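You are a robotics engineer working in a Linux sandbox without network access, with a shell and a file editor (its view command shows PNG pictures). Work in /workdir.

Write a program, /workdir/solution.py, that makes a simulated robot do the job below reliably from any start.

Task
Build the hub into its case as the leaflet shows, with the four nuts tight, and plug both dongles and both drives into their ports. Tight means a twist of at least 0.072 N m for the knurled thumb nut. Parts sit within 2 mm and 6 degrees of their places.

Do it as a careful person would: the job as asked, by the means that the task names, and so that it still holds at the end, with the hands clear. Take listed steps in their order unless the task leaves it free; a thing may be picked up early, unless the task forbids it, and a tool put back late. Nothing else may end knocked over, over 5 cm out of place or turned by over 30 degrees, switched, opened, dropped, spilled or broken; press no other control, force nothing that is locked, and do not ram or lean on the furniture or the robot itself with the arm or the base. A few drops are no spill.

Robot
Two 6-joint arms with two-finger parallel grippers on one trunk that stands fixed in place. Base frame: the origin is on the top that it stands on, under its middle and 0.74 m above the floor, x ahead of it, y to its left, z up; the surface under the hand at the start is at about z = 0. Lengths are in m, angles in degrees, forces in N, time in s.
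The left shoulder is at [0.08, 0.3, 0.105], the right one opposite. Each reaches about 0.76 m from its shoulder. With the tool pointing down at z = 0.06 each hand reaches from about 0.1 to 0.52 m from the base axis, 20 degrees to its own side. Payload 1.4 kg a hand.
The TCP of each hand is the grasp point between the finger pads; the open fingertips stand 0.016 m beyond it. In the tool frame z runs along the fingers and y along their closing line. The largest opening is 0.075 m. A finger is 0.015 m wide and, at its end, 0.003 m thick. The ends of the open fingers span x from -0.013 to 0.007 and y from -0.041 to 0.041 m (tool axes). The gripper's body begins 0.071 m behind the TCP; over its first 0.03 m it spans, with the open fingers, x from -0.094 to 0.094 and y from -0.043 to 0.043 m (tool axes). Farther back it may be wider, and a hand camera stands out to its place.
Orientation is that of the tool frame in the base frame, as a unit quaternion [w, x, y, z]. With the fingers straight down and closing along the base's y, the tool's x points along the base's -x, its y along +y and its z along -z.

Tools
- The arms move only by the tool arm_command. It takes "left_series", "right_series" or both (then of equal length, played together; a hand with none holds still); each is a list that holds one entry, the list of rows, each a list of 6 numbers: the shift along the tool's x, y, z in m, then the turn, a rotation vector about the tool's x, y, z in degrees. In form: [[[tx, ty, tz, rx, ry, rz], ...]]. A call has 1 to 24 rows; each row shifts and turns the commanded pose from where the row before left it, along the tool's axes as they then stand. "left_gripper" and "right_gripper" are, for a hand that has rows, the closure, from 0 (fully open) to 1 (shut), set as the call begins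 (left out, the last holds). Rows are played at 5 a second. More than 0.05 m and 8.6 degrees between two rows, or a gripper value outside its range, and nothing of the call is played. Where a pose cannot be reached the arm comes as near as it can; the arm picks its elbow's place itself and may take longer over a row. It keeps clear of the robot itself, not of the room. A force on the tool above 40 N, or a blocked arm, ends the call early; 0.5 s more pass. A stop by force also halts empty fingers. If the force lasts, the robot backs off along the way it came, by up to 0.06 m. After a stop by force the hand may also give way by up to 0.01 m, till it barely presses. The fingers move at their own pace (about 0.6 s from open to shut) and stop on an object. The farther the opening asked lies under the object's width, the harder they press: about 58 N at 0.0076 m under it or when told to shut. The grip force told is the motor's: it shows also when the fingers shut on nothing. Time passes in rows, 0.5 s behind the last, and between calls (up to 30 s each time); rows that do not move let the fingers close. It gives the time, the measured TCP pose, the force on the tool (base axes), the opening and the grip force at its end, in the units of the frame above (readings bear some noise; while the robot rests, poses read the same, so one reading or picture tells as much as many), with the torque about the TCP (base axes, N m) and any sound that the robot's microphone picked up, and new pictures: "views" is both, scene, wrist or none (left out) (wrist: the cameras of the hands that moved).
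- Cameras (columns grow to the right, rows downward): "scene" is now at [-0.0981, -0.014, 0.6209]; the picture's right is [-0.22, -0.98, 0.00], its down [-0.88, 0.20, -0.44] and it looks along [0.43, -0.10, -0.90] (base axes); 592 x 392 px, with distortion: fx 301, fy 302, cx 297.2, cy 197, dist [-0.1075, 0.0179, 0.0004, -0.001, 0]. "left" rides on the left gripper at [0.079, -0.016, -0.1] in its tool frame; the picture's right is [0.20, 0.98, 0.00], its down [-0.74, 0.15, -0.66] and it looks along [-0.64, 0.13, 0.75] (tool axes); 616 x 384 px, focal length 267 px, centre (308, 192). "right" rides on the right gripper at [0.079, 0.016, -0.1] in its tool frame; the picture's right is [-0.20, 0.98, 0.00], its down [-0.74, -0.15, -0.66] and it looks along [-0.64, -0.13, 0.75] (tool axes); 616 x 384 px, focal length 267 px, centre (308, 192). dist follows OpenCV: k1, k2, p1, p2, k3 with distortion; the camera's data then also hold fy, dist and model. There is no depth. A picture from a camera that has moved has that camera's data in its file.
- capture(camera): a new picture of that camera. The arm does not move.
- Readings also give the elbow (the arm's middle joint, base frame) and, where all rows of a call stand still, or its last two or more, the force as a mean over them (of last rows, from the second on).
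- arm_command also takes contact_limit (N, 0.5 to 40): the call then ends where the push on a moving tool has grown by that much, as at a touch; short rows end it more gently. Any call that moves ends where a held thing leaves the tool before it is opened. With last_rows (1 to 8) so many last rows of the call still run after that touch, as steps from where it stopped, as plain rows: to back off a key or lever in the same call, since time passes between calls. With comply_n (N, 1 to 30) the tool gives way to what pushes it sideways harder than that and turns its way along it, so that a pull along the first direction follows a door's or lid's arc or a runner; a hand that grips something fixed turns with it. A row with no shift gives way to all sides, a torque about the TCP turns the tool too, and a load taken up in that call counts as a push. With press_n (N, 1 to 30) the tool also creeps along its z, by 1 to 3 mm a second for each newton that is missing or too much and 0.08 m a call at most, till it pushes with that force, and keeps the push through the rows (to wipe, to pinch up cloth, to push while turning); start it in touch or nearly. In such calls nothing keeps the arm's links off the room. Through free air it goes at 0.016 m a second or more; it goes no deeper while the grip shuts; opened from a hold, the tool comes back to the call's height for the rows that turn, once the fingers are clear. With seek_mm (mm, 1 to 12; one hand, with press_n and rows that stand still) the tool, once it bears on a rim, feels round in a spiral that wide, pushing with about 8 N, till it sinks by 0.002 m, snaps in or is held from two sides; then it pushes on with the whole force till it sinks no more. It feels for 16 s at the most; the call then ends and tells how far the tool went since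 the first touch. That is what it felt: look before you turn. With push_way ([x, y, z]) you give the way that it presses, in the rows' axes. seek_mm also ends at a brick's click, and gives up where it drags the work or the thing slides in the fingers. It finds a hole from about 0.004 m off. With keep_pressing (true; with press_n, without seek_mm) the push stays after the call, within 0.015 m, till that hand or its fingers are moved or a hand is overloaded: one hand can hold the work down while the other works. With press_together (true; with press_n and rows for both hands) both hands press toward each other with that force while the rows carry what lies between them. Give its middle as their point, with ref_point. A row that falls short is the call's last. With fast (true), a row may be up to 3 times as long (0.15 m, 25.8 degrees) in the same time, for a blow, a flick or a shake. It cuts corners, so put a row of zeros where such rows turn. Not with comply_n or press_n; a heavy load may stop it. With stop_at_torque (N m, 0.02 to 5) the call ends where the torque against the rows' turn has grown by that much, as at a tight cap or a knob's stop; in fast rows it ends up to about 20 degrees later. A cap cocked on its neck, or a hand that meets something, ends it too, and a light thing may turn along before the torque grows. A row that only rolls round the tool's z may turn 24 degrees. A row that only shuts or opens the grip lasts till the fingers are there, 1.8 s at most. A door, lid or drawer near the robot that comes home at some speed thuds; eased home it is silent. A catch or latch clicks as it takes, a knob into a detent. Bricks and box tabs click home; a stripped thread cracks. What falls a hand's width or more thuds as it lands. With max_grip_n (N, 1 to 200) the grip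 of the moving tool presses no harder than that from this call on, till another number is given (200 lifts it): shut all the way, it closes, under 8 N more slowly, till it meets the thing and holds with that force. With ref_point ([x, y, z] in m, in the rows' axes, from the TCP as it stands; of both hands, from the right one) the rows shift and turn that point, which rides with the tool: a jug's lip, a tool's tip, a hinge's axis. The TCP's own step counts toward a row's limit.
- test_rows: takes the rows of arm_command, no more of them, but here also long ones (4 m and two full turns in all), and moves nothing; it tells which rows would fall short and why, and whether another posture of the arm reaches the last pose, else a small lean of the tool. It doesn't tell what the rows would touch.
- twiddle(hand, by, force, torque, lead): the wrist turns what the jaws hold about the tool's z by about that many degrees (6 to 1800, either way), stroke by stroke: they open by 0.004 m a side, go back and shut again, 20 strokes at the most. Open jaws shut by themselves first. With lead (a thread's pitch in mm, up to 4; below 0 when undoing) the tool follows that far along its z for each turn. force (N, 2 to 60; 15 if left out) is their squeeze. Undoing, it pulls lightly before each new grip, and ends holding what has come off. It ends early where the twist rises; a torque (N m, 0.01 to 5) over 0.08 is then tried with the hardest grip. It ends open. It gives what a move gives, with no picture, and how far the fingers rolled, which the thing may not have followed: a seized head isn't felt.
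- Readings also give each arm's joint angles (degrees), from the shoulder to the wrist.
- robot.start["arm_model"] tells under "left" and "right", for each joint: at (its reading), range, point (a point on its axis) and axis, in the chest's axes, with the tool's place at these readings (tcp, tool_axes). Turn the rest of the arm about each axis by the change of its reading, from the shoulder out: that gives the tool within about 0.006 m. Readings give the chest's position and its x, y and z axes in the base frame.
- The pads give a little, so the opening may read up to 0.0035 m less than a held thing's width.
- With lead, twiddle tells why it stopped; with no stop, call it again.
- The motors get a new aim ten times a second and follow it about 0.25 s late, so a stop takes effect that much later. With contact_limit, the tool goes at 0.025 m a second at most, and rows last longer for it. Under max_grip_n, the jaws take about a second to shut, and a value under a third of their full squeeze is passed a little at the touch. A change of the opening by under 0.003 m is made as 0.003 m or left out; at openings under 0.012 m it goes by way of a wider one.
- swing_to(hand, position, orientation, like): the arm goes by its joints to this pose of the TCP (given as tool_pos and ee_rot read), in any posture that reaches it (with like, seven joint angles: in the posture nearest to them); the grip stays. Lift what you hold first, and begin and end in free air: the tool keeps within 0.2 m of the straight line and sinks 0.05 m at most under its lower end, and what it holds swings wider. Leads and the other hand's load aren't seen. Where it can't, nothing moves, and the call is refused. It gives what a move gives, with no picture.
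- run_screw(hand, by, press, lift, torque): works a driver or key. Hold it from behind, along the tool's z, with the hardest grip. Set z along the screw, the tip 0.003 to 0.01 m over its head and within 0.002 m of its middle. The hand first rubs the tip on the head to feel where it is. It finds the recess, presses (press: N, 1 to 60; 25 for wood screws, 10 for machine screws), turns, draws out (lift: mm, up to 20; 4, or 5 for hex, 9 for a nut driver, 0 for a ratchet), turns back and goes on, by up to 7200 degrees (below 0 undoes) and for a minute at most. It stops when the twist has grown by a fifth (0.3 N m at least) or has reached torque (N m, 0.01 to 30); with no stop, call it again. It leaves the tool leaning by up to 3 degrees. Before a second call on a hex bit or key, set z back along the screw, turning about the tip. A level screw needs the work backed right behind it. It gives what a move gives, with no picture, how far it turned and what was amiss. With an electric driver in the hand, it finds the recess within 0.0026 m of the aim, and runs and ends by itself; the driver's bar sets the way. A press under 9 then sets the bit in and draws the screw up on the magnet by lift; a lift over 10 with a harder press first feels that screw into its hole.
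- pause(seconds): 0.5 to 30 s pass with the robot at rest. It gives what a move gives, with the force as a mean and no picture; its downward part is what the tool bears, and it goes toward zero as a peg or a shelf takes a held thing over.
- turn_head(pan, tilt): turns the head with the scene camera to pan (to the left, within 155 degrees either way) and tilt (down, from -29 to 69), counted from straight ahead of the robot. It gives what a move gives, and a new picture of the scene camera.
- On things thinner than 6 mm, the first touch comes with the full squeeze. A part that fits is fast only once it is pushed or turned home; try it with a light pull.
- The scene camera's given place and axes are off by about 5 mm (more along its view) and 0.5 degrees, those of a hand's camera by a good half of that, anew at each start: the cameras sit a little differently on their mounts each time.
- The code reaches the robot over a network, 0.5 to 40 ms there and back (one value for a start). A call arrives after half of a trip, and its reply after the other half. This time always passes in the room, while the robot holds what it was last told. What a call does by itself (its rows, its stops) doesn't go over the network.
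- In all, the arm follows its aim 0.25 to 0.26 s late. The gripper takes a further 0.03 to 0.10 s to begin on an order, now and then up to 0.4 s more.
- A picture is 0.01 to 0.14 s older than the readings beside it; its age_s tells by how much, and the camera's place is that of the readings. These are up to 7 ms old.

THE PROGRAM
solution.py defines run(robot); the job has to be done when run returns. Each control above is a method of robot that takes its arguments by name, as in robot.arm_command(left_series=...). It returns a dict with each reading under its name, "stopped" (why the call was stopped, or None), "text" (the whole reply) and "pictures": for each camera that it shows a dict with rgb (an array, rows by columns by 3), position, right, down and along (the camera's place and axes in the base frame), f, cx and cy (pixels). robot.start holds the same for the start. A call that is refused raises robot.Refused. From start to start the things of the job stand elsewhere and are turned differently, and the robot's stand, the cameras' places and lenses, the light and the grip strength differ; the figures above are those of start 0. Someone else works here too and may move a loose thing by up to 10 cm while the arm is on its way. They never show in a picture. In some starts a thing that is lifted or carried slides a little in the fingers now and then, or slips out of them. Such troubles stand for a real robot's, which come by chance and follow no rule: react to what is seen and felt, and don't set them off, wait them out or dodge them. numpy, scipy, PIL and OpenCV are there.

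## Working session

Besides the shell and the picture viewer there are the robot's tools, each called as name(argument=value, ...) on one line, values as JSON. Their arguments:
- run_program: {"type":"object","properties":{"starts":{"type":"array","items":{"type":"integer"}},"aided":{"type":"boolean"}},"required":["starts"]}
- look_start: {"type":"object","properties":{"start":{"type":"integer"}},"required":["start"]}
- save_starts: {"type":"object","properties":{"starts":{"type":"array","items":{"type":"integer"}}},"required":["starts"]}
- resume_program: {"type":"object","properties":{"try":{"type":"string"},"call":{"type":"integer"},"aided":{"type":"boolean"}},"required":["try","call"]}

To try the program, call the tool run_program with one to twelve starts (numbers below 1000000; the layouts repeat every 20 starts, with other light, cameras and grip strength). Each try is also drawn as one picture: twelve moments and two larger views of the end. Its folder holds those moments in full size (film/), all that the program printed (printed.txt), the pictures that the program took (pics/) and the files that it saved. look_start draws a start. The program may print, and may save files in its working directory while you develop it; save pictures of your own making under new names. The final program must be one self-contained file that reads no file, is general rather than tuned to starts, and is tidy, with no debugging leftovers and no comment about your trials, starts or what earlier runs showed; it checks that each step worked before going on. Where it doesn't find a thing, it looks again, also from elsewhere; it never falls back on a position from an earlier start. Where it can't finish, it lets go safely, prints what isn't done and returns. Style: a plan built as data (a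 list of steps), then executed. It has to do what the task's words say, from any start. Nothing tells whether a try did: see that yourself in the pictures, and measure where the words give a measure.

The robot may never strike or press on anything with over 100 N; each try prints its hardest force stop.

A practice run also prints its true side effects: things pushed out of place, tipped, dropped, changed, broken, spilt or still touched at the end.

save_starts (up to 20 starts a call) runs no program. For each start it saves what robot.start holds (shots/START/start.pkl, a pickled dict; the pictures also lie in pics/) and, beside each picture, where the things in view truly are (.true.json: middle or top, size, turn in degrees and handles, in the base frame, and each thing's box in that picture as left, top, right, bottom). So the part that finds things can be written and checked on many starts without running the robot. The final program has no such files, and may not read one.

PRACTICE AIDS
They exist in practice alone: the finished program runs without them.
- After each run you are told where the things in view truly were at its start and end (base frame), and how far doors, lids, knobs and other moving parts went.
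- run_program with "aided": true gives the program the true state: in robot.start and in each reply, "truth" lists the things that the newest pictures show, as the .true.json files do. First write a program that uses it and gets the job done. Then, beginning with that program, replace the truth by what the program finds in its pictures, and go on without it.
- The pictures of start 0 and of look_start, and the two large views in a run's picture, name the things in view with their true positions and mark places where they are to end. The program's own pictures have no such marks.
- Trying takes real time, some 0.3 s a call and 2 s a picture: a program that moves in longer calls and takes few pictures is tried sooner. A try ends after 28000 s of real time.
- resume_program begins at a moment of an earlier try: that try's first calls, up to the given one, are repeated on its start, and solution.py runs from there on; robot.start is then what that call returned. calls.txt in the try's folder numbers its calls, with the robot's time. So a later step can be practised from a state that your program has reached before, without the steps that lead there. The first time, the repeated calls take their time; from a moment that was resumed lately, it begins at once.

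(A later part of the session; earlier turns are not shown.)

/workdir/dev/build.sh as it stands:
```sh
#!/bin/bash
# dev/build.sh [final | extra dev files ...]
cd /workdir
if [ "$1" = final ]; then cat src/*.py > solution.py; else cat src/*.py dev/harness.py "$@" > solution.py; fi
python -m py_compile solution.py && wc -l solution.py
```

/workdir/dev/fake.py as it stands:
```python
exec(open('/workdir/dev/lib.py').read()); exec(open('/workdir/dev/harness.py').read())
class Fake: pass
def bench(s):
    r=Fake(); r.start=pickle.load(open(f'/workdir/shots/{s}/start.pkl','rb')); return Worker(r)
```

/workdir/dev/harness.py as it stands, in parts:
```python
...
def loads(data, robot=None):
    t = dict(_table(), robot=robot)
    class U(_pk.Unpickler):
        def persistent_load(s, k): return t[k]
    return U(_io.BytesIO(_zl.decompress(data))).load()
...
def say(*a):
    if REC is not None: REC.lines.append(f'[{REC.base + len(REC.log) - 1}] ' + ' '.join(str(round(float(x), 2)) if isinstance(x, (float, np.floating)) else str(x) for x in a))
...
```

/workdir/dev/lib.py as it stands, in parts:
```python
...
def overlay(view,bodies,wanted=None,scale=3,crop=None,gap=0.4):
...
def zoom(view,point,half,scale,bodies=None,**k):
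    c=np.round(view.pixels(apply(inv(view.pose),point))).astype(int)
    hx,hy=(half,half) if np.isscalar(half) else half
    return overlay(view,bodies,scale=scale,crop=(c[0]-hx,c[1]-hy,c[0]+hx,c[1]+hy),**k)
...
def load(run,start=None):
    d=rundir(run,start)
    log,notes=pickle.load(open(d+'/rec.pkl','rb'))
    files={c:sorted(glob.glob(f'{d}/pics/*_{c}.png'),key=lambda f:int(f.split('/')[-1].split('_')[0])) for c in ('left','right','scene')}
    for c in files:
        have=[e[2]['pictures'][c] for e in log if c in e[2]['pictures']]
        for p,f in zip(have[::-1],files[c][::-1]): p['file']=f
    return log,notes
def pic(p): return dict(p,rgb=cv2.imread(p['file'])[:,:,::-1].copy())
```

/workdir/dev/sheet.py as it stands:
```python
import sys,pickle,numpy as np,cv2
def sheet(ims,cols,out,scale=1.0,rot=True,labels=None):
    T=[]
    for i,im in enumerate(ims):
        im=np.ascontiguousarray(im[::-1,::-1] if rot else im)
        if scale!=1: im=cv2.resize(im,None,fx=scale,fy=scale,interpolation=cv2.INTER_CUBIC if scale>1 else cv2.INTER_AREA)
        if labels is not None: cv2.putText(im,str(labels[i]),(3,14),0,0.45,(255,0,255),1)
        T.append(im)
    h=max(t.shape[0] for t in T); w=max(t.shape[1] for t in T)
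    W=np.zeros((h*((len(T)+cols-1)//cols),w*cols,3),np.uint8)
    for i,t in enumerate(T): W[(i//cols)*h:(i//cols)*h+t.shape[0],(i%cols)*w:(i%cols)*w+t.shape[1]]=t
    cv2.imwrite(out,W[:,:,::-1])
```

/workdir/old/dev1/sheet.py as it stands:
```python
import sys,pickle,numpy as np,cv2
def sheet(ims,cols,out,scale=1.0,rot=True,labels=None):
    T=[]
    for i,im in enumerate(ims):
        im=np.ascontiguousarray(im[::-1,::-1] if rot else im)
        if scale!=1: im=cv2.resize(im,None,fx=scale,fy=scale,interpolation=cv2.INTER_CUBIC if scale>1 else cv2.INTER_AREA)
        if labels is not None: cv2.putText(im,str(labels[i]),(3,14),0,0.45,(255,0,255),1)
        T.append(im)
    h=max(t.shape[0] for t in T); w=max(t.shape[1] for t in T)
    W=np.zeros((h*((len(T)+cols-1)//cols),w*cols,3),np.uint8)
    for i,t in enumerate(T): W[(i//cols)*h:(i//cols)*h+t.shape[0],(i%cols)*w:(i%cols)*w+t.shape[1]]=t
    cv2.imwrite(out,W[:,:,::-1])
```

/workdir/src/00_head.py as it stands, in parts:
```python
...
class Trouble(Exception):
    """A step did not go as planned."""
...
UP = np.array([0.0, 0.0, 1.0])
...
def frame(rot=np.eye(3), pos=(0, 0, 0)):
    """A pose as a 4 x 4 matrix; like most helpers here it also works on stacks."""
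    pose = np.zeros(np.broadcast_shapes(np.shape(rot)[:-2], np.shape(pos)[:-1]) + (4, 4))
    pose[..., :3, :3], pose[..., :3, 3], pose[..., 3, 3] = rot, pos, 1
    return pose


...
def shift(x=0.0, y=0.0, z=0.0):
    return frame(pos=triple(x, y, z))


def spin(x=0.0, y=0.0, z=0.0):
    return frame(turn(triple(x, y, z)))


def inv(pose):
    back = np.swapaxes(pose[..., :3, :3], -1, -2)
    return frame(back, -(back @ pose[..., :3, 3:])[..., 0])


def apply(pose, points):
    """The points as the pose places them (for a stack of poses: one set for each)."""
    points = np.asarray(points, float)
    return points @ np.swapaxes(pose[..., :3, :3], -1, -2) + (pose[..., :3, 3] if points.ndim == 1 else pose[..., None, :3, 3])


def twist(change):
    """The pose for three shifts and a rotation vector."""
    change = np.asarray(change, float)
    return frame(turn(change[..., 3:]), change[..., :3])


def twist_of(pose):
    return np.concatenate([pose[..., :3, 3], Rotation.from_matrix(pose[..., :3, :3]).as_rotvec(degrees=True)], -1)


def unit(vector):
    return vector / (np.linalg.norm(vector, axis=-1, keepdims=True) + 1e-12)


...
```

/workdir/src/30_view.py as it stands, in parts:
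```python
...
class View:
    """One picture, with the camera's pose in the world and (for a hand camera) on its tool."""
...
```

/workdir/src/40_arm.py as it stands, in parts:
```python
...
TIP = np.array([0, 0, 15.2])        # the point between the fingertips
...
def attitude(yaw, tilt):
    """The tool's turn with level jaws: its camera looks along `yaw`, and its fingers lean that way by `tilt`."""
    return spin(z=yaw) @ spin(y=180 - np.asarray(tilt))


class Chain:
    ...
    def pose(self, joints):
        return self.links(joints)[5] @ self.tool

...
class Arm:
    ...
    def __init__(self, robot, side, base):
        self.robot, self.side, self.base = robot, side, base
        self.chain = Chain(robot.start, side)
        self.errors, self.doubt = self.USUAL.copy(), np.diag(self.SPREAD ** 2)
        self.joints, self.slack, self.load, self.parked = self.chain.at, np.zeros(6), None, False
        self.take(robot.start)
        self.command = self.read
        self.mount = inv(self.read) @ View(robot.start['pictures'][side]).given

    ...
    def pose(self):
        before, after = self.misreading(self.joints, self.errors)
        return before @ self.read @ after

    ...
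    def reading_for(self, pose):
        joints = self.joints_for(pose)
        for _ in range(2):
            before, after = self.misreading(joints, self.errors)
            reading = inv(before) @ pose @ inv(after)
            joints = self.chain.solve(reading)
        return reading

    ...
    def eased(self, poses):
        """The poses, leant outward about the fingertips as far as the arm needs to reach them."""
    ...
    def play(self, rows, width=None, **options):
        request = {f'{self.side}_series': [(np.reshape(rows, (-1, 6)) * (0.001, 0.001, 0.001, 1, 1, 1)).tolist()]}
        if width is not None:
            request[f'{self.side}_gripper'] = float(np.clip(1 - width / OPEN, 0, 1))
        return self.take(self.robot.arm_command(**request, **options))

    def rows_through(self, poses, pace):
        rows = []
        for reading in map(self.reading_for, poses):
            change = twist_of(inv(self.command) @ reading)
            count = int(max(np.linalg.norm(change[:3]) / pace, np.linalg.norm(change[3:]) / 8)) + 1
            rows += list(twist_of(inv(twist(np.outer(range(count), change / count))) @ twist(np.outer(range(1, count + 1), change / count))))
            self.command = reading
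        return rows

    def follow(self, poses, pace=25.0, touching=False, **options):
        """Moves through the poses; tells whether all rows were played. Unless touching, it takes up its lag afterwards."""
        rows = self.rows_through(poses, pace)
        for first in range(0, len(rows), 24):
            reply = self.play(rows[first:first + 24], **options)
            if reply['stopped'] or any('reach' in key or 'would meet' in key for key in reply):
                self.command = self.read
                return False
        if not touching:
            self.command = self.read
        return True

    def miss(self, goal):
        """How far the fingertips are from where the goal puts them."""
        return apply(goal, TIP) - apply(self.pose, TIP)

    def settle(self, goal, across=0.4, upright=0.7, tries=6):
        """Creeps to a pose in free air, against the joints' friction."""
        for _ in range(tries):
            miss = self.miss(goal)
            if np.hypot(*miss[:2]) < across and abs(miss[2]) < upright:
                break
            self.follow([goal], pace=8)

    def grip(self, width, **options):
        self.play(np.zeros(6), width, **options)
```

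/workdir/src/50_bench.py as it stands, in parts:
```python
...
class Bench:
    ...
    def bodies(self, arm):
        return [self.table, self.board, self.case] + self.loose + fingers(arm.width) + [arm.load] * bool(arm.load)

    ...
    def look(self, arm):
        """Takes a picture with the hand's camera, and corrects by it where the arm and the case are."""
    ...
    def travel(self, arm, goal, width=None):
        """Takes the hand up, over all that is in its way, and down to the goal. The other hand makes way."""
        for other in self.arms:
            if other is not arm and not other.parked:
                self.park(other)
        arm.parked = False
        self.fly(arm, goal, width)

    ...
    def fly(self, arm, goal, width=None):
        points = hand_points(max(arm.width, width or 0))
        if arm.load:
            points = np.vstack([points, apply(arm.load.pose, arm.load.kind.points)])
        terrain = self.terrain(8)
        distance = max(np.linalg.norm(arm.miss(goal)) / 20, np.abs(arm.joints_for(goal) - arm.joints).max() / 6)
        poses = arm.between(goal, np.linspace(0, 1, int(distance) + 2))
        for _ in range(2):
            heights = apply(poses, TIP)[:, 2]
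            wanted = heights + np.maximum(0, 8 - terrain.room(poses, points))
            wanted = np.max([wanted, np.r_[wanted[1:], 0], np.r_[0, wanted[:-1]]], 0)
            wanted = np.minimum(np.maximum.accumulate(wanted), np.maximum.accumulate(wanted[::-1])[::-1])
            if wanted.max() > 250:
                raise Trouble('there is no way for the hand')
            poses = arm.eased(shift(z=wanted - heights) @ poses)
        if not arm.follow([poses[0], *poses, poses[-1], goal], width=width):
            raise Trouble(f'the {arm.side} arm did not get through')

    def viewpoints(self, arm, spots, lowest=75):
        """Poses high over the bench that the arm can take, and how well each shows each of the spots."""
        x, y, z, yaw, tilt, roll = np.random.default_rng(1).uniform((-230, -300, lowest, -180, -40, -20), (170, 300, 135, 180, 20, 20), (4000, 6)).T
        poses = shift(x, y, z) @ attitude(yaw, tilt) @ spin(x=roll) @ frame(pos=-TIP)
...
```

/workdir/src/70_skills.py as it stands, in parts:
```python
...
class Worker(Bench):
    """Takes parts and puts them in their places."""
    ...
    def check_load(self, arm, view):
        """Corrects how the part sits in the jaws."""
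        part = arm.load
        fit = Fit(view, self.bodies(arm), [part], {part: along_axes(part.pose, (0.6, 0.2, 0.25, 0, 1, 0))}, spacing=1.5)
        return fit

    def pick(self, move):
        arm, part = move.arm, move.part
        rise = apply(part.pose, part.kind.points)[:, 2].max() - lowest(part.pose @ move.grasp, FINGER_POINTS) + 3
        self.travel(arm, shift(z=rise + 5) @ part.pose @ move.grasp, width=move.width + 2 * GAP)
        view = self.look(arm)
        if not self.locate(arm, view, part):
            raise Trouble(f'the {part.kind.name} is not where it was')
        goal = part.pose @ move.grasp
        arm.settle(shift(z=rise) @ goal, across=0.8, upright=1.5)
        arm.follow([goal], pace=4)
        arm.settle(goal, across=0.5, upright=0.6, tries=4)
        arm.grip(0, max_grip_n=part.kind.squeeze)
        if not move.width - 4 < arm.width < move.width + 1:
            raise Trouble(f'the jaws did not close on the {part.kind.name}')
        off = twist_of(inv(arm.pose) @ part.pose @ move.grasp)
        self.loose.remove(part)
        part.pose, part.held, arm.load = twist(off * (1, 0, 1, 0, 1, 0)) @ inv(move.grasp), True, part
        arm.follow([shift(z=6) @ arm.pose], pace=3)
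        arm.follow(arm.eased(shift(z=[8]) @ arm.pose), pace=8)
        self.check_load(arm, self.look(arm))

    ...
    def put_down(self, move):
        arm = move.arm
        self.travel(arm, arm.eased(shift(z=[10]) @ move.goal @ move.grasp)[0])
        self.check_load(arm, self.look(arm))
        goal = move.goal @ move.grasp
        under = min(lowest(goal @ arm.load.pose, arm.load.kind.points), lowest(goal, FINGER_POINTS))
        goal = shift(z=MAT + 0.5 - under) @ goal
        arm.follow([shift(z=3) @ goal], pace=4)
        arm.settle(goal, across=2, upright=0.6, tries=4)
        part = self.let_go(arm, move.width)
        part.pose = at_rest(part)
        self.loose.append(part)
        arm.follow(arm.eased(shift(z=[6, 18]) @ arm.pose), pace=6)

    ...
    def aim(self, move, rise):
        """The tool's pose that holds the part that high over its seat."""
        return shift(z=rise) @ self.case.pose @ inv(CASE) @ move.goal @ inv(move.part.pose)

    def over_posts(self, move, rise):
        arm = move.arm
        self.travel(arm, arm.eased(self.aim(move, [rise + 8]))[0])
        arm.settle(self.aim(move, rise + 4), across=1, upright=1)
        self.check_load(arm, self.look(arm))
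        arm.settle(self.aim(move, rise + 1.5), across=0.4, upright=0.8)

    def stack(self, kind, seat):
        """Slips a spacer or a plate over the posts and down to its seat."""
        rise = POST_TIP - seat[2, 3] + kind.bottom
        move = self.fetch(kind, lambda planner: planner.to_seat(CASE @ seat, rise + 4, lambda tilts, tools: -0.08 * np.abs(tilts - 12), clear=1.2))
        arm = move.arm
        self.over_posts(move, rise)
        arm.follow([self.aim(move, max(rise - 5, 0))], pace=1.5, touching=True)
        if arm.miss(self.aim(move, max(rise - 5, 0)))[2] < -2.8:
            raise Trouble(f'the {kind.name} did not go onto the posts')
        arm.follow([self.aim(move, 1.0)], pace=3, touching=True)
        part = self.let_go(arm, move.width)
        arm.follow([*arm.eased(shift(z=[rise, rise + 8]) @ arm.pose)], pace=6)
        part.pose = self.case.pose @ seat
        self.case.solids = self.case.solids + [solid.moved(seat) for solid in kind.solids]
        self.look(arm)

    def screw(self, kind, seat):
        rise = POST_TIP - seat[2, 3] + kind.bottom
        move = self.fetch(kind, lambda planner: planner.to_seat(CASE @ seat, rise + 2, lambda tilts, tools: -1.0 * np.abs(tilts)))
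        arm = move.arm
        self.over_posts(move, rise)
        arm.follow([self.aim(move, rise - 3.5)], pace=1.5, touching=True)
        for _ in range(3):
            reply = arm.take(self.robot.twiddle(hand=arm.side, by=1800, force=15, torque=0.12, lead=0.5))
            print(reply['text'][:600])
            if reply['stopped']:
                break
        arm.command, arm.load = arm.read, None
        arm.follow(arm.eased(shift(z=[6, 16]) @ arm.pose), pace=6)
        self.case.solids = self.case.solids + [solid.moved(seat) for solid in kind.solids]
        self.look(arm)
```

```bash
cd /workdir && tail -n +19 runs/009_start0/log.txt | cut -c1-170 | head -120
```

```text
[37] CHECKPOINT 0
[37] STEP 0 stack short spacer [-23.4 -23.4   4. ]
[37]   pick short spacer left [-115. -141.   19.] lean 0.0 yaw,tilt [-0. 10.] -> [-33.4 -23.4  35.5] [-0. 10.] merit 0.74
[42]     look left note 8 placed share 0.49 n 537 [ 0.18  0.29 -0.22 -0.03 -0.07 -0.06] [0.16 0.22 0.   0.   0.   0.04]
[42]     locate short spacer note 9 True share 0.77 n 44 [-115.04 -141.08   19.  ] [-0.04 -0.08  0.    0.    0.    0.  ]
[46]     settled [0.53 0.27 0.54]
[50]     settled [ 0.2  -0.31  0.56]
[51]     grip 0 6.2 51.2
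[54]     look left note 10 placed share 0.6 n 477 [-0.32  0.05  0.67  0.06 -0.01  0.04] [0.54 0.06 0.   0.   0.   0.03]
[54]     load note 11 share 0.59 n 19 [-0.53  0.04 12.37] [1.1  0.04 0.34 0.   0.   0.  ]
[56]     settled [-0.18 -0.68 -0.57]
[57]     look left note 12 placed share 0.89 n 672 [ 0.02 -0.37 -0.47  0.03 -0.07  0.01] [ 0.18 -0.05  0.    0.    0.    0.04]
[57]     load note 13 share 0.48 n 22 [-0.63  0.04 12.35] [ 0.1   0.01  0.04  0.   -0.01  0.  ]
[63]     settled [ 1.18 -0.94  2.1 ]
[64]     touch True [-0.12  0.28 -3.5 ] F [-3.61  3.29 -2.4 ]
[64]   TROUBLE in stack : the short spacer did not go onto the posts
[64] Traceback (most recent call last):
  File "solution.py", line 1261, in run
    try: dev_run(REC)
         ~~~~~~~^^^^^
  File "solution.py", line 1255, in dev_run
    getattr(worker, skill)(kind, seat)
    ~~~~~~~~~~~~~~~~~~~~~~^^^^^^^^^^^^
  File "solution.py", line 1211, in g
    try: r = f(self, *a, **k)
             ~^^^^^^^^^^^^^^^
  File "solution.py", line 1120, in stack
    raise Trouble(f'the {kind.name} did not go onto the posts')
<run_path>.Trouble: the short spacer did not go onto the posts

[64] cpu 5.33
```

```bash
cd /workdir && cat > dev/v.py <<'E'
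"""v.py run start half scale cols note[:n|p] ...   zoomed overlays round the fingertips (n: no overlay)"""
exec(open('/workdir/dev/fake.py').read())
def note_view(log,n):
    w=loads(n['state']); arm=[a for a in w.arms if a.side==n['side']][0]
    v=View(pic(log[n['call']][2]['pictures'][n['side']]),n['pose'],n['mount']); return w,arm,v
if __name__=='__main__':
    log,notes=load(int(sys.argv[1]),int(sys.argv[2])); half,scale,cols=int(sys.argv[3]),float(sys.argv[4]),int(sys.argv[5]); ims=[]
    for a in sys.argv[6:]:
        n=notes[int(a.rstrip('n'))]; w,arm,v=note_view(log,n); B=None if a.endswith('n') else w.bodies(arm)
        ims.append(zoom(v,apply(v.pose@inv(v.mount),TIP+(0,0,6)),half,scale,B) if half else overlay(v,B,scale=scale))
    sheet(ims,cols,'/tmp/s.png',labels=sys.argv[6:])
E
cat > dev/calls.py <<'E'
exec(open('/workdir/dev/lib.py').read())
log,notes=load(int(sys.argv[1]),int(sys.argv[2]))
for i in range(int(sys.argv[3]),min(len(log),int(sys.argv[4])+1)):
    n,a,r=log[i]; side='left' if 'left_series' in a or a.get('hand')=='left' else 'right'
    if n=='capture': print(i,n,[(t['name'][:8],t['centre'],t['tilt']) for t in r.get('truth') or [] if len(sys.argv)>5 and sys.argv[5] in t['name']]); continue
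    rows=np.array(a.get(side+'_series',[[np.zeros(6)]])[0]); 
    print(i,n[:3],side[0],len(rows),rows.sum(0)*(1e3,1e3,1e3,1,1,1),{k:v for k,v in a.items() if 'series' not in k},1000*np.array(r[side+'_tool_pos']),r[side+'_wrist_force'],r[side+'_grip_width'],r[side+'_finger_force'],r['clock'],r['stopped'] or '')
E
python dev/v.py 9 0 45 4 3 9 11 13 9n 11n 13n; python dev/calls.py 9 0 41 64 short
```

```text
41 arm l 6 [ 21.2  -73.41  33.12  -1.03   1.04   3.33] {'left_gripper': 0.7933333333333333} [ 199.6 -107.5   56.2] [-0.4, -0.1, 1.2] 0.016 0.1 88.7 
42 capture [('short sp', [0.206, -0.06, 0.019], 0), ('short sp', [0.206, -0.096, 0.019], 0), ('short do', [0.399, 0.155, 0.023], 90), ('short do', [0.399, -0.065, 0.023], 90)]
43 arm l 2 [ 4.84 -1.39  8.14 -0.43  0.43  0.01] {} [ 197.6 -108.1   47.4] [0.1, 0.9, 1.6] 0.016 0.0 89.8 
44 arm l 1 [ 1.44 -1.26 -0.26 -0.05  0.17 -0.13] {} [ 194.3 -108.5   44.9] [0.5, 3.7, -1.4] 0.016 0.1 90.5 
45 arm l 1 [-2.46 -0.68 -2.09  0.51 -0.14  0.17] {} [ 196.1 -109.3   45.3] [-2.0, 6.0, -2.0] 0.016 0.1 91.2 
46 arm l 1 [-2.05  0.68 -1.83  0.01 -0.08 -0.29] {} [ 197.3 -108.9   46.9] [-0.9, 1.2, -0.8] 0.016 0.0 92.0 
47 arm l 3 [ 1.4   0.66  9.51  0.01 -0.08 -0.29] {} [ 197.  -108.8   40. ] [0.3, -0.8, 0.3] 0.016 0.1 93.1 
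48 arm l 1 [ 0.03  0.14  2.79  0.03 -0.04  0.15] {} [ 197.8 -110.3   39.4] [0.2, -0.4, 1.2] 0.016 0.0 93.8 
49 arm l 1 [ 0.58  1.72  1.97 -0.41  0.15  0.22] {} [ 196.  -108.5   34.4] [-2.7, 8.9, -1.6] 0.016 0.0 94.6 
50 arm l 1 [-0.93 -0.72 -2.7   0.04  0.07  0.15] {} [ 197.7 -108.3   36.7] [-1.1, 1.7, 0.1] 0.016 0.1 95.3 
51 arm l 1 [0. 0. 0. 0. 0. 0.] {'left_gripper': 1.0, 'max_grip_n': 20} [ 197.9 -108.1   36.7] [-1.8, 4.2, -0.9] 0.0062 51.2 96.4 
52 arm l 3 [-1.39 -0.01 -5.85  0.04  0.12  0.45] {} [ 198.7 -108.3   41.1] [-0.9, 1.0, -0.4] 0.0062 52.2 97.5 
53 arm l 1 [-1.6  -0.29 -7.83 -0.   -0.    0.  ] {} [ 198.4 -108.3   48.2] [-0.9, 2.2, -1.4] 0.0062 52.0 98.3 
54 capture [('short sp', [0.206, -0.06, 0.019], 0), ('short sp', [0.207, -0.096, 0.031], 0), ('short do', [0.399, 0.155, 0.023], 90), ('short do', [0.399, -0.065, 0.023], 90)]
55 arm l 12 [-84.26 123.05 -28.31  -0.64  -0.88  -0.56] {} [283.4  10.8  87.8] [1.3, -2.1, 0.3] 0.0062 52.0 101.3 
56 arm l 1 [ 1.39  1.14  4.21  0.36 -0.41  0.04] {} [283.2  12.5  83.9] [1.0, -2.5, 1.1] 0.0062 52.3 102.1 
57 capture [('short sp', [0.206, -0.06, 0.019], 0), ('short sp', [0.287, 0.022, 0.069], 0), ('short do', [0.399, 0.155, 0.023], 90), ('short do', [0.399, -0.065, 0.023], 90)]
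58 arm l 1 [ 0.81 -0.47  2.97  0.12 -0.2   0.1 ] {} [283.1  12.9  80.5] [-2.6, 2.4, -1.5] 0.0062 52.0 102.9 
59 arm l 1 [ 0.06 -0.93 -0.3  -0.18  0.09 -0.07] {} [282.7  12.6  80.5] [-0.7, 0.1, -1.0] 0.0062 51.6 103.6 
60 arm l 1 [ 0.48 -1.33 -0.38  0.07  0.09 -0.08] {} [282.3  11.6  80.9] [-0.9, 1.3, -1.4] 0.0062 52.3 104.3 
61 arm l 1 [ 0.61 -0.65 -0.03 -0.11  0.26 -0.11] {} [283.   10.8  83.3] [-6.5, 6.1, -4.1] 0.0062 52.1 105.1 
62 arm l 1 [ 1.19  0.69  2.24 -0.05 -0.05  0.38] {} [282.1  10.   81.1] [1.7, -0.8, 0.7] 0.0062 52.1 105.8 
63 arm l 1 [ 0.5   1.02  0.14 -0.24  0.11  0.18] {} [280.5  11.9  78.7] [1.8, -2.3, 0.7] 0.0062 51.6 106.5 
64 arm l 4 [-0.24 -0.74  4.53  0.12 -0.22  0.11] {} [282.8  11.5  77.8] [-3.6, 3.3, -2.4] 0.0062 52.1 107.9 
```

View /tmp/s.png

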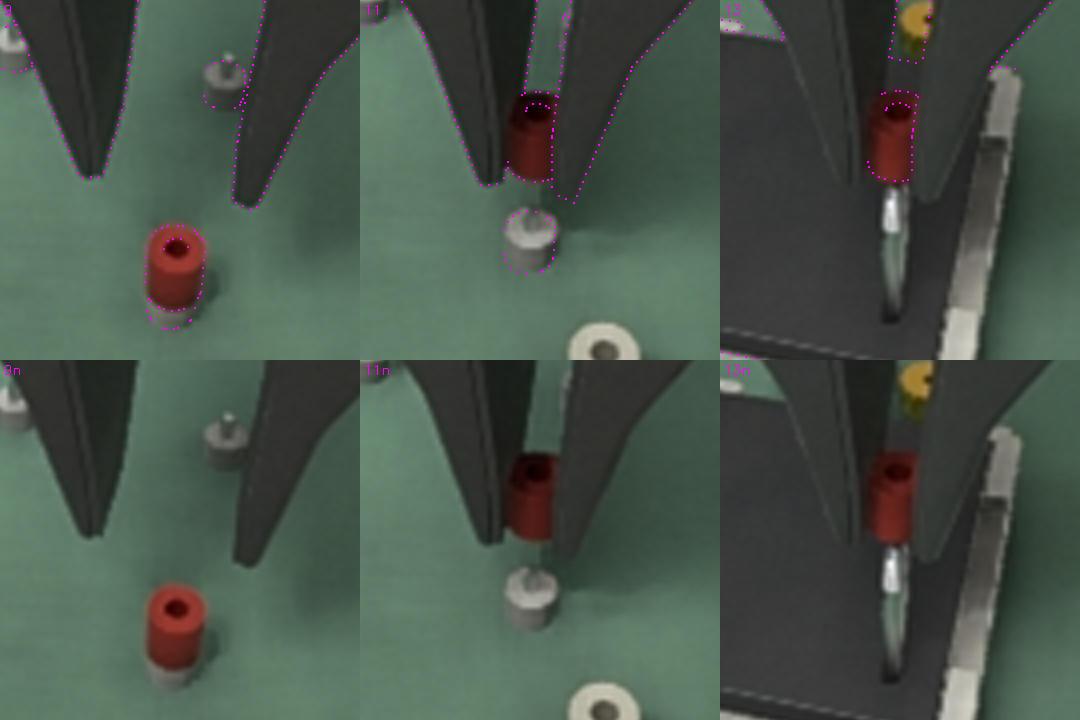

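```bash
cd /workdir && cat > /tmp/x.py <<'E'
def dev_run(robot):
    w = Worker(robot)
    for arm, r, az in ((w.arms[0], 420, -50), (w.arms[1], 330, 30)):
        s = 1 if arm.side == 'left' else -1
        G = frame(pos=arm.foot * (1, 1, 0)) @ spin(z=az) @ shift(r, 0, 100) @ attitude(-az, 15)
        w.travel(arm, G)
        R = arm.read[:3, :3]
        def go(tag, pts):
            pts = np.array(pts, float); d = np.diff(np.vstack([go.at, pts]), axis=0); go.at = pts[-1]
            arm.play(np.c_[d @ R, np.zeros((len(d), 3))]); robot.notes.append((arm.side, tag, go.at, arm.read.copy(), arm.joints.copy(), arm.force.copy()))
        go.at = np.zeros(3); Z = np.zeros(3)
        for i in range(5): go('still', [Z])
        for i in range(3): go('still10', [Z] * 10)
        for n in (1, 3, 8, 16):
            for i in range(7): go(f'down{n}', [(0, 0, 8), (0, 0, 8)] + [(0, 0, 8 - 8 * (k + 1) / n) for k in range(n)])
        rad = unit((G[:3, 3] - arm.foot) * (1, 1, 0)); tan = np.cross(UP, rad)
        for amp, n in ((3, 8), (5, 12)):
            for i in range(7):
                go(f'dither{amp}', [np.random.uniform(-6, 6, 3)] * 2 + [(rad + tan + 0.7 * UP) * amp * (-1) ** k * (1 - k / n) for k in range(n + 1)])
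        for i in range(7):
            go('circle', [np.random.uniform(-6, 6, 3)] * 2 + [(rad * np.cos(k * 1.57) + tan * np.sin(k * 1.57) + UP * np.sin(k * 1.57)) * 4 * (1 - k / 16) for k in range(17)])
        for i in range(3):
            go('up', [(0, 0, 10)] * 2)
            for k in range(10): go('step', [(0, 0, 8 - 2 * k)])
E
dev/build.sh /tmp/x.py
```

```text
1287 solution.py
```

run_program(starts=[0,3])

```text
start 0: the program ran to its end; ended at 368 s after 185 calls; force stops 0; side effects: none; picture: runs/010_start0/film.png
truly, at the start (base frame, m): soldered hub middle [0.321, 0.18, 0.028], turned -90.0 degrees; case cover middle [0.321, -0.09, 0.026], turned -90.0 degrees; knurled thumb nut middle [0.428, 0.233, 0.015], turned 5.0 degrees; knurled thumb nut middle [0.441, 0.162, 0.015], turned -59.0 degrees; short dongle middle [0.399, 0.155, 0.023], turned -90.0 degrees; long drive middle [0.387, -0.11, 0.023], turned -90.0 degrees; short dongle middle [0.399, -0.065, 0.023], turned -90.0 degrees; long drive middle [0.387, 0.2, 0.023], turned -90.0 degrees; yellow towel middle [0.311, 0.431, 0.022], its own corners [[0.363, 0.542, 0.007], [0.267, 0.53, 0.001], [0.25, 0.473, 0.009], [0.389, 0.339, 0.001]], 20% lying open; teal t-shirt middle [0.268, -0.529, 0.046], its own corners (two of the hem, then the upper outer ends) [[0.169, -0.486, 0.002], [0.201, -0.505, 0.001], [0.171, -0.569, 0.03], [0.171, -0.554, 0.004]], the middle of its top edge [0.326, -0.55, 0.078], 12% lying open; case bottom middle [0.311, 0.045, 0.043], turned -90.0 degrees; case kit board middle [0.321, 0.045, 0.015], turned -90.0 degrees; hub case leaflet middle [0.593, 0.047, 0.133], turned -91.0 degrees
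truly, at the end (base frame, m): soldered hub middle [0.321, 0.18, 0.028], turned -90.0 degrees; case cover middle [0.321, -0.09, 0.026], turned -90.0 degrees; knurled thumb nut middle [0.37, 0.03, 0.015], turned 173.0 degrees; knurled thumb nut middle [0.428, 0.233, 0.015], turned 5.0 degrees; knurled thumb nut middle [0.441, 0.162, 0.015], turned -59.0 degrees; short dongle middle [0.399, 0.155, 0.023], turned -90.0 degrees; long drive middle [0.387, -0.11, 0.023], turned -90.0 degrees; short dongle middle [0.399, -0.065, 0.023], turned -90.0 degrees; long drive middle [0.387, 0.2, 0.023], turned -90.0 degrees; yellow towel middle [0.311, 0.431, 0.022], its own corners [[0.363, 0.542, 0.007], [0.267, 0.53, 0.001], [0.25, 0.473, 0.009], [0.389, 0.339, 0.001]], 20% lying open; case bottom middle [0.311, 0.045, 0.043], turned -90.0 degrees; case kit board middle [0.321, 0.045, 0.015], turned -90.0 degrees; hub case leaflet middle [0.593, 0.047, 0.133], turned -91.0 degrees; teal t-shirt middle [0.268, -0.529, 0.046], its own corners (two of the hem, then the upper outer ends) [[0.169, -0.486, 0.002], [0.201, -0.505, 0.001], [0.171, -0.569, 0.03], [0.171, -0.554, 0.004]], the middle of its top edge [0.326, -0.55, 0.078], 12% lying open
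[185] cpu 0.54

start 3: the program ran to its end; ended at 367 s after 185 calls; force stops 0; side effects: none; picture: runs/010_start3/film.png
truly, at the start (base frame, m): soldered hub middle [0.371, 0.08, 0.028], turned -90.0 degrees; case cover middle [0.371, -0.19, 0.026], turned -90.0 degrees; knurled thumb nut middle [0.389, -0.108, 0.015], turned -18.0 degrees; knurled thumb nut middle [0.366, 0.045, 0.015], turned -178.0 degrees; short dongle middle [0.449, 0.055, 0.023], turned -90.0 degrees; long drive middle [0.437, -0.21, 0.023], turned -90.0 degrees; short dongle middle [0.449, -0.165, 0.023], turned -90.0 degrees; long drive middle [0.437, 0.1, 0.023], turned -90.0 degrees; yellow towel middle [0.361, 0.331, 0.022], its own corners [[0.413, 0.442, 0.007], [0.317, 0.43, 0.001], [0.3, 0.373, 0.009], [0.439, 0.239, 0.001]], 20% lying open; case bottom middle [0.361, -0.055, 0.043], turned -90.0 degrees; case kit board middle [0.371, -0.055, 0.015], turned -90.0 degrees; teal t-shirt middle [0.318, -0.629, 0.046], its own corners (two of the hem, then the upper outer ends) [[0.219, -0.586, 0.002], [0.251, -0.605, 0.001], [0.221, -0.669, 0.03], [0.221, -0.654, 0.004]], the middle of its top edge [0.376, -0.65, 0.078], 12% lying open; hub case leaflet middle [0.64, -0.036, 0.133], turned -89.0 degrees
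truly, at the end (base frame, m): soldered hub middle [0.371, 0.08, 0.028], turned -90.0 degrees; case cover middle [0.371, -0.19, 0.026], turned -90.0 degrees; knurled thumb nut middle [0.389, -0.108, 0.015], turned -18.0 degrees; knurled thumb nut middle [0.528, -0.218, 0.006], turned 72.0 degrees; knurled thumb nut middle [0.415, -0.027, 0.015], turned -59.0 degrees; knurled thumb nut middle [0.366, 0.045, 0.015], turned -178.0 degrees; short dongle middle [0.449, 0.055, 0.023], turned -90.0 degrees; long drive middle [0.437, -0.21, 0.023], turned -90.0 degrees; short dongle middle [0.449, -0.165, 0.023], turned -90.0 degrees; long drive middle [0.437, 0.1, 0.023], turned -90.0 degrees; case bottom middle [0.361, -0.055, 0.043], turned -90.0 degrees; case kit board middle [0.371, -0.055, 0.015], turned -90.0 degrees; yellow towel middle [0.361, 0.331, 0.022], its own corners [[0.413, 0.442, 0.007], [0.317, 0.43, 0.001], [0.3, 0.373, 0.009], [0.439, 0.239, 0.001]], 20% lying open; hub case leaflet middle [0.64, -0.036, 0.133], turned -89.0 degrees
[185] cpu 0.53
```

```bash
cd /workdir && cat > /tmp/b.py <<'E'
exec(open('/workdir/dev/lib.py').read())
for st in (0,3):
    log,notes=load(10,st)
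    for side in ('left','right'):
        N=[n for n in notes if n[0]==side]; p0=np.mean([n[3][:3,3]-n[2] for n in N],0); rad=unit((p0-(60,300 if side=='left' else -300,0))*(1,1,0)); A=np.array([rad,np.cross(UP,rad),UP])
        print(st,side)
        for tag in dict.fromkeys(n[1] for n in N):
            E=np.array([A@(n[3][:3,3]-n[2]-p0) for n in N if n[1]==tag]); F=np.array([A@n[5] for n in N if n[1]==tag])
            print('  %-8s'%tag,'mean',E.mean(0),'std',E.std(0),'F',F.mean(0),F.std(0))
            if tag=='step' and st==0: print(np.round(E.T,1))
E
python /tmp/b.py
```

```text
0 left
  still    mean [-3.89 -1.76  2.58] std [0.03 0.06 0.05] F [1.18 0.1  0.84] [0.38 0.58 0.41]
  still10  mean [-3.96 -1.94  2.46] std [0.05 0.06 0.05] F [1.04 0.56 0.5 ] [0.31 0.48 0.08]
  down1    mean [-4.32 -2.43  2.25] std [0.28 0.26 0.69] F [2.14 0.21 1.14] [4.02 0.47 1.14]
  down3    mean [-3.56 -3.08  2.34] std [0.24 0.31 0.76] F [1.94 0.17 1.27] [0.67 0.71 0.7 ]
  down8    mean [-2.08 -2.86  2.04] std [0.89 0.44 0.64] F [0.04 0.06 0.99] [3.89 0.46 1.3 ]
  down16   mean [ 0.5  -1.32  0.51] std [0.91 0.4  0.71] F [-0.38 -0.05  0.61] [3.4  0.41 1.25]
  dither3  mean [ 1.82  0.94 -2.38] std [0.41 0.43 0.55] F [-0.06  0.44 -0.07] [1.2  0.46 0.72]
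  dither5  mean [ 1.8   1.43 -2.09] std [0.21 0.51 0.41] F [-1.    0.06 -0.3 ] [3.77 0.42 1.48]
  circle   mean [ 1.8   1.56 -2.65] std [0.27 0.31 0.45] F [ 0.09 -0.23 -0.27] [2.52 0.36 0.85]
  up       mean [ 1.78  1.89 -1.94] std [0.48 0.25 1.16] F [-2.02  0.4  -0.73] [0.68 0.12 0.48]
  step     mean [ 1.81  1.64 -0.48] std [0.4  0.45 0.89] F [ 2.04 -0.04  1.25] [2.26 0.67 0.95]
[[ 1.5  1.5  1.4  1.1  2.   1.8  1.7  1.3  1.9  2.   2.6  2.   1.7  2.1  1.9  1.7  1.4  1.9  2.1  2.   1.9  2.2  1.6  2.5  2.4  2.5  1.6  1.6  1.4  0.9]
 [ 2.1  1.9  0.7  1.7  2.1  1.9  1.4  1.7  1.2  1.4  1.7  1.7  1.7  0.6  3.   1.8  1.6  1.3  2.4  2.   1.7  1.8  1.1  1.4  1.2  1.6  1.6  1.6  1.6  1.7]
 [-1.7 -1.3 -1.  -2.2 -0.8 -0.2 -0.8 -1.2 -0.2 -0.6  0.9 -0.3 -0.5 -0.8 -0.5 -0.8 -1.3 -0.4 -0.7  0.1  0.7  1.1 -0.2  1.2  0.9  0.9 -1.  -1.2 -1.4 -1.9]]
0 right
  still    mean [-1.86 -2.04  3.74] std [0.03 0.02 0.04] F [ 0.32 -0.53  0.44] [0.52 0.51 0.34]
  still10  mean [-1.95 -1.88  3.46] std [0.02 0.09 0.12] F [ 0.61 -0.54  0.6 ] [0.24 0.29 0.65]
  down1    mean [-2.12 -1.47  2.85] std [0.31 0.45 0.41] F [3.05 0.13 2.  ] [1.4  0.48 0.87]
  down3    mean [-2.23 -1.14  2.37] std [0.45 0.26 0.47] F [ 1.6  -0.07  1.81] [0.42 0.45 0.8 ]
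  down8    mean [-2.16 -0.48  0.9 ] std [0.32 0.55 0.94] F [ 1.58 -0.19  1.5 ] [1.78 0.49 0.84]
  down16   mean [-0.59 -0.07 -0.03] std [1.13 0.33 0.65] F [ 0.58 -0.34  1.21] [1.83 0.5  0.86]
  dither3  mean [ 0.68 -0.49 -3.56] std [0.26 0.28 0.37] F [ 0.86 -0.16  0.29] [1.27 0.51 0.25]
  dither5  mean [ 0.65  0.03 -2.92] std [0.21 0.34 0.4 ] F [-1.08 -0.45 -0.67] [2.43 0.55 1.7 ]
  circle   mean [ 0.94  0.74 -2.75] std [0.21 0.49 0.43] F [0.5  0.11 0.09] [1.79 0.33 0.99]
  up       mean [ 1.07  1.23 -3.71] std [0.34 0.23 0.26] F [-0.71 -0.1  -1.5 ] [1.01 0.46 0.62]
  step     mean [1.52 1.08 0.13] std [0.39 0.26 1.13] F [ 0.73 -0.09  0.97] [1.28 0.57 0.93]
[[ 1.3  1.5  1.4  1.2  0.8  2.1  2.1  1.3  1.3  1.7  1.4  1.8  1.1  1.2  1.1  1.5  1.7  1.   1.   1.2  0.9  1.8  2.   2.1  1.9  1.8  1.7  1.8  2.   2. ]
 [ 1.3  0.5  0.8  0.9  1.   1.   0.9  0.5  1.1  1.4  1.1  1.   1.3  0.9  1.   1.3  0.9  0.8  1.5  1.3  1.7  0.8  1.4  1.2  1.1  0.9  1.1  1.3  1.2  1.1]
 [-2.1 -1.2 -0.9 -0.9 -0.7  0.1  1.1  0.   0.7  0.8 -1.7 -0.7 -1.3 -0.7 -0.1  0.1  0.4  0.2  0.2  0.9 -1.6 -0.1  0.4  0.8  0.6  0.8  1.6  2.   2.   2.6]]
3 left
  still    mean [-4.36 -1.5   1.86] std [0.03 0.03 0.04] F [1.24 0.5  0.54] [0.39 0.36 0.37]
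  still10  mean [-4.46 -1.57  1.77] std [0.07 0.01 0.05] F [0.99 0.08 0.5 ] [0.3  0.69 0.22]
  down1    mean [-4.02 -2.61  1.92] std [0.56 0.32 0.96] F [4.59 0.12 1.61] [2.31 0.71 0.8 ]
  down3    mean [-3.74 -3.02  2.44] std [0.46 0.27 0.96] F [ 0.07 -0.19  0.53] [2.22 0.57 0.86]
  down8    mean [-2.47 -2.82  2.28] std [0.77 0.58 0.51] F [ 0.97 -0.27  1.67] [0.85 0.59 0.65]
  down16   mean [ 0.22 -1.48  1.85] std [1.16 0.52 0.94] F [ 0.64 -0.44  0.9 ] [1.01 0.43 0.45]
  dither3  mean [ 1.53  0.59 -1.29] std [0.59 0.51 0.57] F [ 1.88 -0.52  0.26] [3.25 0.56 1.16]
  dither5  mean [ 2.26  1.47 -1.96] std [0.58 0.36 1.  ] F [-0.7  -0.43 -0.06] [3.44 0.59 1.32]
  circle   mean [ 2.45  1.7  -2.53] std [0.19 0.34 0.43] F [ 0.33  0.06 -0.1 ] [1.35 0.29 0.85]
  up       mean [ 1.53  2.05 -3.46] std [0.42 0.35 0.85] F [-1.62  0.46 -1.13] [0.68 0.1  0.12]
  step     mean [ 1.9   1.64 -0.77] std [0.48 0.5  1.09] F [ 1.3  -0.07  0.77] [2.89 0.49 1.14]
3 right
  still    mean [-3.55 -1.45  3.61] std [0.   0.   0.05] F [ 0.   -0.39  1.06] [0.41 0.45 0.3 ]
  still10  mean [-3.67 -1.39  3.35] std [0.04 0.02 0.08] F [-0.76 -0.26  0.8 ] [0.53 0.27 0.22]
  down1    mean [-2.05 -0.85  2.62] std [0.54 0.2  0.66] F [ 0.88 -0.5   1.56] [2.75 0.68 0.96]
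  down3    mean [-2.23 -0.93  2.39] std [0.65 0.28 0.56] F [ 0.27 -0.4   1.13] [3.51 0.48 1.19]
  down8    mean [-2.54  0.31 -0.52] std [0.38 0.58 1.1 ] F [ 1.5  -0.25  1.07] [2.85 0.29 1.44]
  down16   mean [-0.67  0.63 -0.81] std [1.25 0.24 0.45] F [-0.06  0.35  0.86] [0.67 0.6  0.61]
  dither3  mean [ 0.77  0.13 -3.46] std [0.28 0.17 0.73] F [-0.33 -0.11 -0.73] [0.79 0.17 0.59]
  dither5  mean [ 1.5   0.14 -2.13] std [0.47 0.33 0.4 ] F [-1.03 -0.18 -0.54] [2.34 0.54 0.92]
  circle   mean [ 1.39  0.19 -2.39] std [0.41 0.19 0.37] F [ 1.12 -0.08  0.1 ] [1.22 0.33 1.01]
  up       mean [ 1.47  0.39 -3.22] std [0.86 0.09 1.13] F [-0.36 -0.49 -1.27] [0.28 0.36 0.54]
  step     mean [1.7  0.43 0.39] std [0.62 0.32 1.34] F [0.87 0.06 0.91] [1.97 0.42 0.98]
```

```bash
cd /workdir && cat > /tmp/b.py <<'E'
exec(open('/workdir/dev/lib.py').read())
for dec in (4,):
  for st in (0,3):
    log,notes=load(10,st)
    for side in ('left','right'):
        N=[n for n in notes if n[0]==side]; calls=[e[1][side+'_series'][0] for e in log if side+'_series' in e[1]]
        k=[i for i,c in enumerate(calls) if len(c)==1 and not np.any(c)][0]; calls=calls[k:k+len(N)]
        R=N[0][3][:3,:3]; cmd=np.cumsum([R@np.round(np.array(c)[:,:3],dec).sum(0)*1000 for c in calls],0)
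        P=np.array([n[3][:3,3] for n in N])-cmd; p0=P.mean(0); rad=unit((p0-(60,300 if side=='left' else -300,0))*(1,1,0)); A=np.array([rad,np.cross(UP,rad),UP])
        print(st,side)
        for tag in dict.fromkeys(n[1] for n in N):
            m=np.array([n[1]==tag for n in N]); E=(P[m]-p0)@A.T
            print('  %-8s'%tag,'mean',E.mean(0),'std',E.std(0), np.std([n[4] for n in N if n[1]==tag],0))
E
python /tmp/b.py | head -24; grep -m3 -A3 "arm_command" runs/010_start0/calls.txt | head
```

```text
0 left
  still    mean [0.03 0.83 0.17] std [0.03 0.06 0.05] [0.01 0.01 0.01 0.01 0.   0.01]
  still10  mean [-0.04  0.65  0.05] std [0.05 0.06 0.05] [0.01 0.01 0.03 0.02 0.   0.01]
  down1    mean [-0.4   0.16 -0.16] std [0.28 0.26 0.69] [0.04 0.06 0.13 0.08 0.06 0.05]
  down3    mean [ 0.24 -0.    0.41] std [0.21 0.21 0.67] [0.03 0.04 0.18 0.16 0.04 0.05]
  down8    mean [ 0.12 -0.56  1.23] std [0.25 0.25 0.73] [0.06 0.15 0.23 0.08 0.04 0.07]
  down16   mean [ 0.06 -1.01  1.04] std [0.24 0.3  0.96] [0.05 0.17 0.34 0.12 0.04 0.06]
  dither3  mean [-0.   -0.14 -1.23] std [0.27 0.25 0.51] [0.06 0.09 0.19 0.08 0.01 0.06]
  dither5  mean [-0.2   0.09 -1.21] std [0.22 0.51 0.42] [0.07 0.08 0.14 0.09 0.04 0.07]
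  circle   mean [-0.   -0.05 -1.48] std [0.22 0.24 0.51] [0.05 0.06 0.15 0.09 0.04 0.05]
  up       mean [ 0.05  0.24 -0.89] std [0.45 0.11 0.9 ] [0.02 0.06 0.18 0.04 0.07 0.09]
  step     mean [0.04 0.12 0.38] std [0.39 0.47 0.85] [0.06 0.05 1.35 1.25 0.05 0.06]
0 right
  still    mean [ 0.51 -0.65  1.53] std [0.03 0.02 0.04] [0.   0.01 0.02 0.01 0.   0.  ]
  still10  mean [ 0.42 -0.49  1.24] std [0.02 0.09 0.12] [0.01 0.05 0.03 0.03 0.03 0.01]
  down1    mean [ 0.25 -0.08  0.64] std [0.31 0.45 0.41] [0.07 0.03 0.1  0.07 0.03 0.04]
  down3    mean [-0.15 -0.05  0.53] std [0.43 0.27 0.51] [0.05 0.05 0.14 0.1  0.03 0.04]
  down8    mean [ 0.23 -0.39  0.81] std [0.18 0.31 0.34] [0.08 0.02 0.21 0.17 0.03 0.06]
  down16   mean [0.04 0.19 1.62] std [0.26 0.18 0.55] [0.06 0.2  0.18 0.13 0.05 0.03]
  dither3  mean [-0.19  0.16 -1.79] std [0.23 0.18 0.23] [0.04 0.05 0.07 0.08 0.04 0.05]
  dither5  mean [-0.26  0.16 -1.17] std [0.22 0.35 0.46] [0.07 0.05 0.06 0.08 0.05 0.07]
  circle   mean [-0.24  0.27 -1.53] std [0.25 0.35 0.43] [0.09 0.08 0.09 0.1  0.04 0.06]
  up       mean [-0.38  0.31 -3.47] std [0.47 0.14 0.1 ] [0.04 0.02 0.04 0.11 0.05 0.04]
  step     mean [-0.01  0.07  0.18] std [0.36 0.25 0.95] [0.05 0.05 1.14 1.26 0.05 0.05]
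1 3.0 s arm_command
2 7.8 s arm_command
3 8.5 s arm_command
4 9.3 s arm_command
5 10.0 s arm_command
6 10.7 s arm_command
```

```bash
cd /workdir && python - <<'E'
s=open('src/40_arm.py').read()
i=s.index('    def rows_through'); j=s.index('    def grip(')
s=s[:i]+'''    def rows_through(self, poses, pace):
        """Rows through the poses, in the steps of 0.1 mm that the robot takes."""
        rows = []
        for pose in poses:
            reading = self.reading_for(frame(pos=self.trim) @ pose)
            change = twist_of(inv(self.command) @ reading)
            for left in range(int(max(np.linalg.norm(change[:3]) / pace, np.linalg.norm(change[3:]) / 8)) + 1, 0, -1):
                rows.append(np.round(twist_of(inv(self.command) @ reading) / left, 1))
                self.command = self.command @ twist(rows[-1])
        return rows

    def restart(self):
        """Counts further moves from where the hand is."""
        self.command, self.trim = self.read, np.zeros(3)

    def follow(self, poses, pace=25.0, **options):
        """Moves through the poses, by `pace` in a row at most; tells whether all rows were played."""
        rows = self.rows_through(poses, pace)
        for first in range(0, len(rows), 24):
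            reply = self.play(rows[first:first + 24], **options)
            if reply['stopped'] or any('reach' in key or 'would meet' in key for key in reply):
                self.restart()
                return False
        return True

    def miss(self, goal):
        """How far the fingertips are from where the goal puts them."""
        return apply(goal, TIP) - apply(self.pose, TIP)

    def settle(self, goal, across=0.5, upright=1.0, tries=4):
        """Goes to a pose nearby in free air, and takes up what the joints lag."""
        for attempt in range(tries + 1):
            self.follow([goal], pace=5)
            miss = self.miss(goal)
            done = np.array([np.hypot(*miss[:2]) < across] * 2 + [abs(miss[2]) < upright])
            if done.all() or attempt == tries:
                return
            self.trim = self.trim + np.where(done, 0.3, 0.7) * miss

'''+s[j:]
s=s.replace("        self.command = self.read\n        self.mount","        self.restart()\n        self.mount")
open('src/40_arm.py','w').write(s)
s=open('src/50_bench.py').read()
s=s.replace('''did not get through')
''','''did not get through')
        off = twist_of(inv(arm.read) @ arm.command)
        if np.linalg.norm(off[:3]) > 5 or np.linalg.norm(off[3:]) > 1.2:
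            arm.restart()
''')
open('src/50_bench.py','w').write(s)
s=open('src/70_skills.py').read()
s=s.replace('''        arm.settle(shift(z=rise) @ goal, across=0.8, upright=1.5)
        arm.follow([goal], pace=4)
        arm.settle(goal, across=0.5, upright=0.6, tries=4)
''','''        arm.settle(shift(z=rise) @ goal, across=0.8, upright=1.5)
        arm.settle(goal, across=0.7, upright=0.8, tries=3)
''')
s=s.replace('''        arm.follow([shift(z=6) @ arm.pose], pace=3)
        arm.follow(arm.eased(shift(z=[8]) @ arm.pose), pace=8)
''','''        arm.follow([shift(z=6) @ goal, *arm.eased(shift(z=[16]) @ goal)], pace=4)
''')
s=s.replace('''        arm.follow([shift(z=3) @ goal], pace=4)
        arm.settle(goal, across=2, upright=0.6, tries=4)
''','''        arm.settle(goal, across=2, upright=0.7, tries=3)
''')
s=s.replace('''        arm.settle(self.aim(move, rise + 4), across=1, upright=1)
        self.check_load(arm, self.look(arm))
        arm.settle(self.aim(move, rise + 1.5), across=0.4, upright=0.8)
''','''        arm.settle(self.aim(move, rise + 4), across=0.8, upright=1.5)
        self.check_load(arm, self.look(arm))
        arm.settle(self.aim(move, rise + 2.5), across=0.4, upright=1.5)
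''')
s=s.replace('''        arm.follow([self.aim(move, max(rise - 5, 0))], pace=1.5, touching=True)
        if arm.miss(self.aim(move, max(rise - 5, 0)))[2] < -2.8:
            raise Trouble(f'the {kind.name} did not go onto the posts')
        arm.follow([self.aim(move, 1.0)], pace=3, touching=True)
''','''        arm.follow([self.aim(move, rise - 8)], pace=1.5)
        say('in', arm.miss(self.aim(move, rise)), arm.force); self.look(arm)
        if arm.miss(self.aim(move, rise))[2] < 3:
            raise Trouble(f'the {kind.name} did not go onto the posts')
        arm.follow([self.aim(move, 1.0)], pace=3)
        say('down', arm.miss(self.aim(move, 0)), arm.force); self.look(arm)
''').replace(", touching=True","").replace("        arm.command, arm.load = arm.read, None\n","        arm.restart()\n        arm.load = None\n").replace("print(reply['text'][:600])","say(reply['text'][:100])")
open('src/70_skills.py','w').write(s)
E
sed -i "/touching/d" dev/harness.py; echo "STOP = 5" > /tmp/x.py; dev/build.sh dev/x_truthfind.py /tmp/x.py
```

```text
1294 solution.py
```

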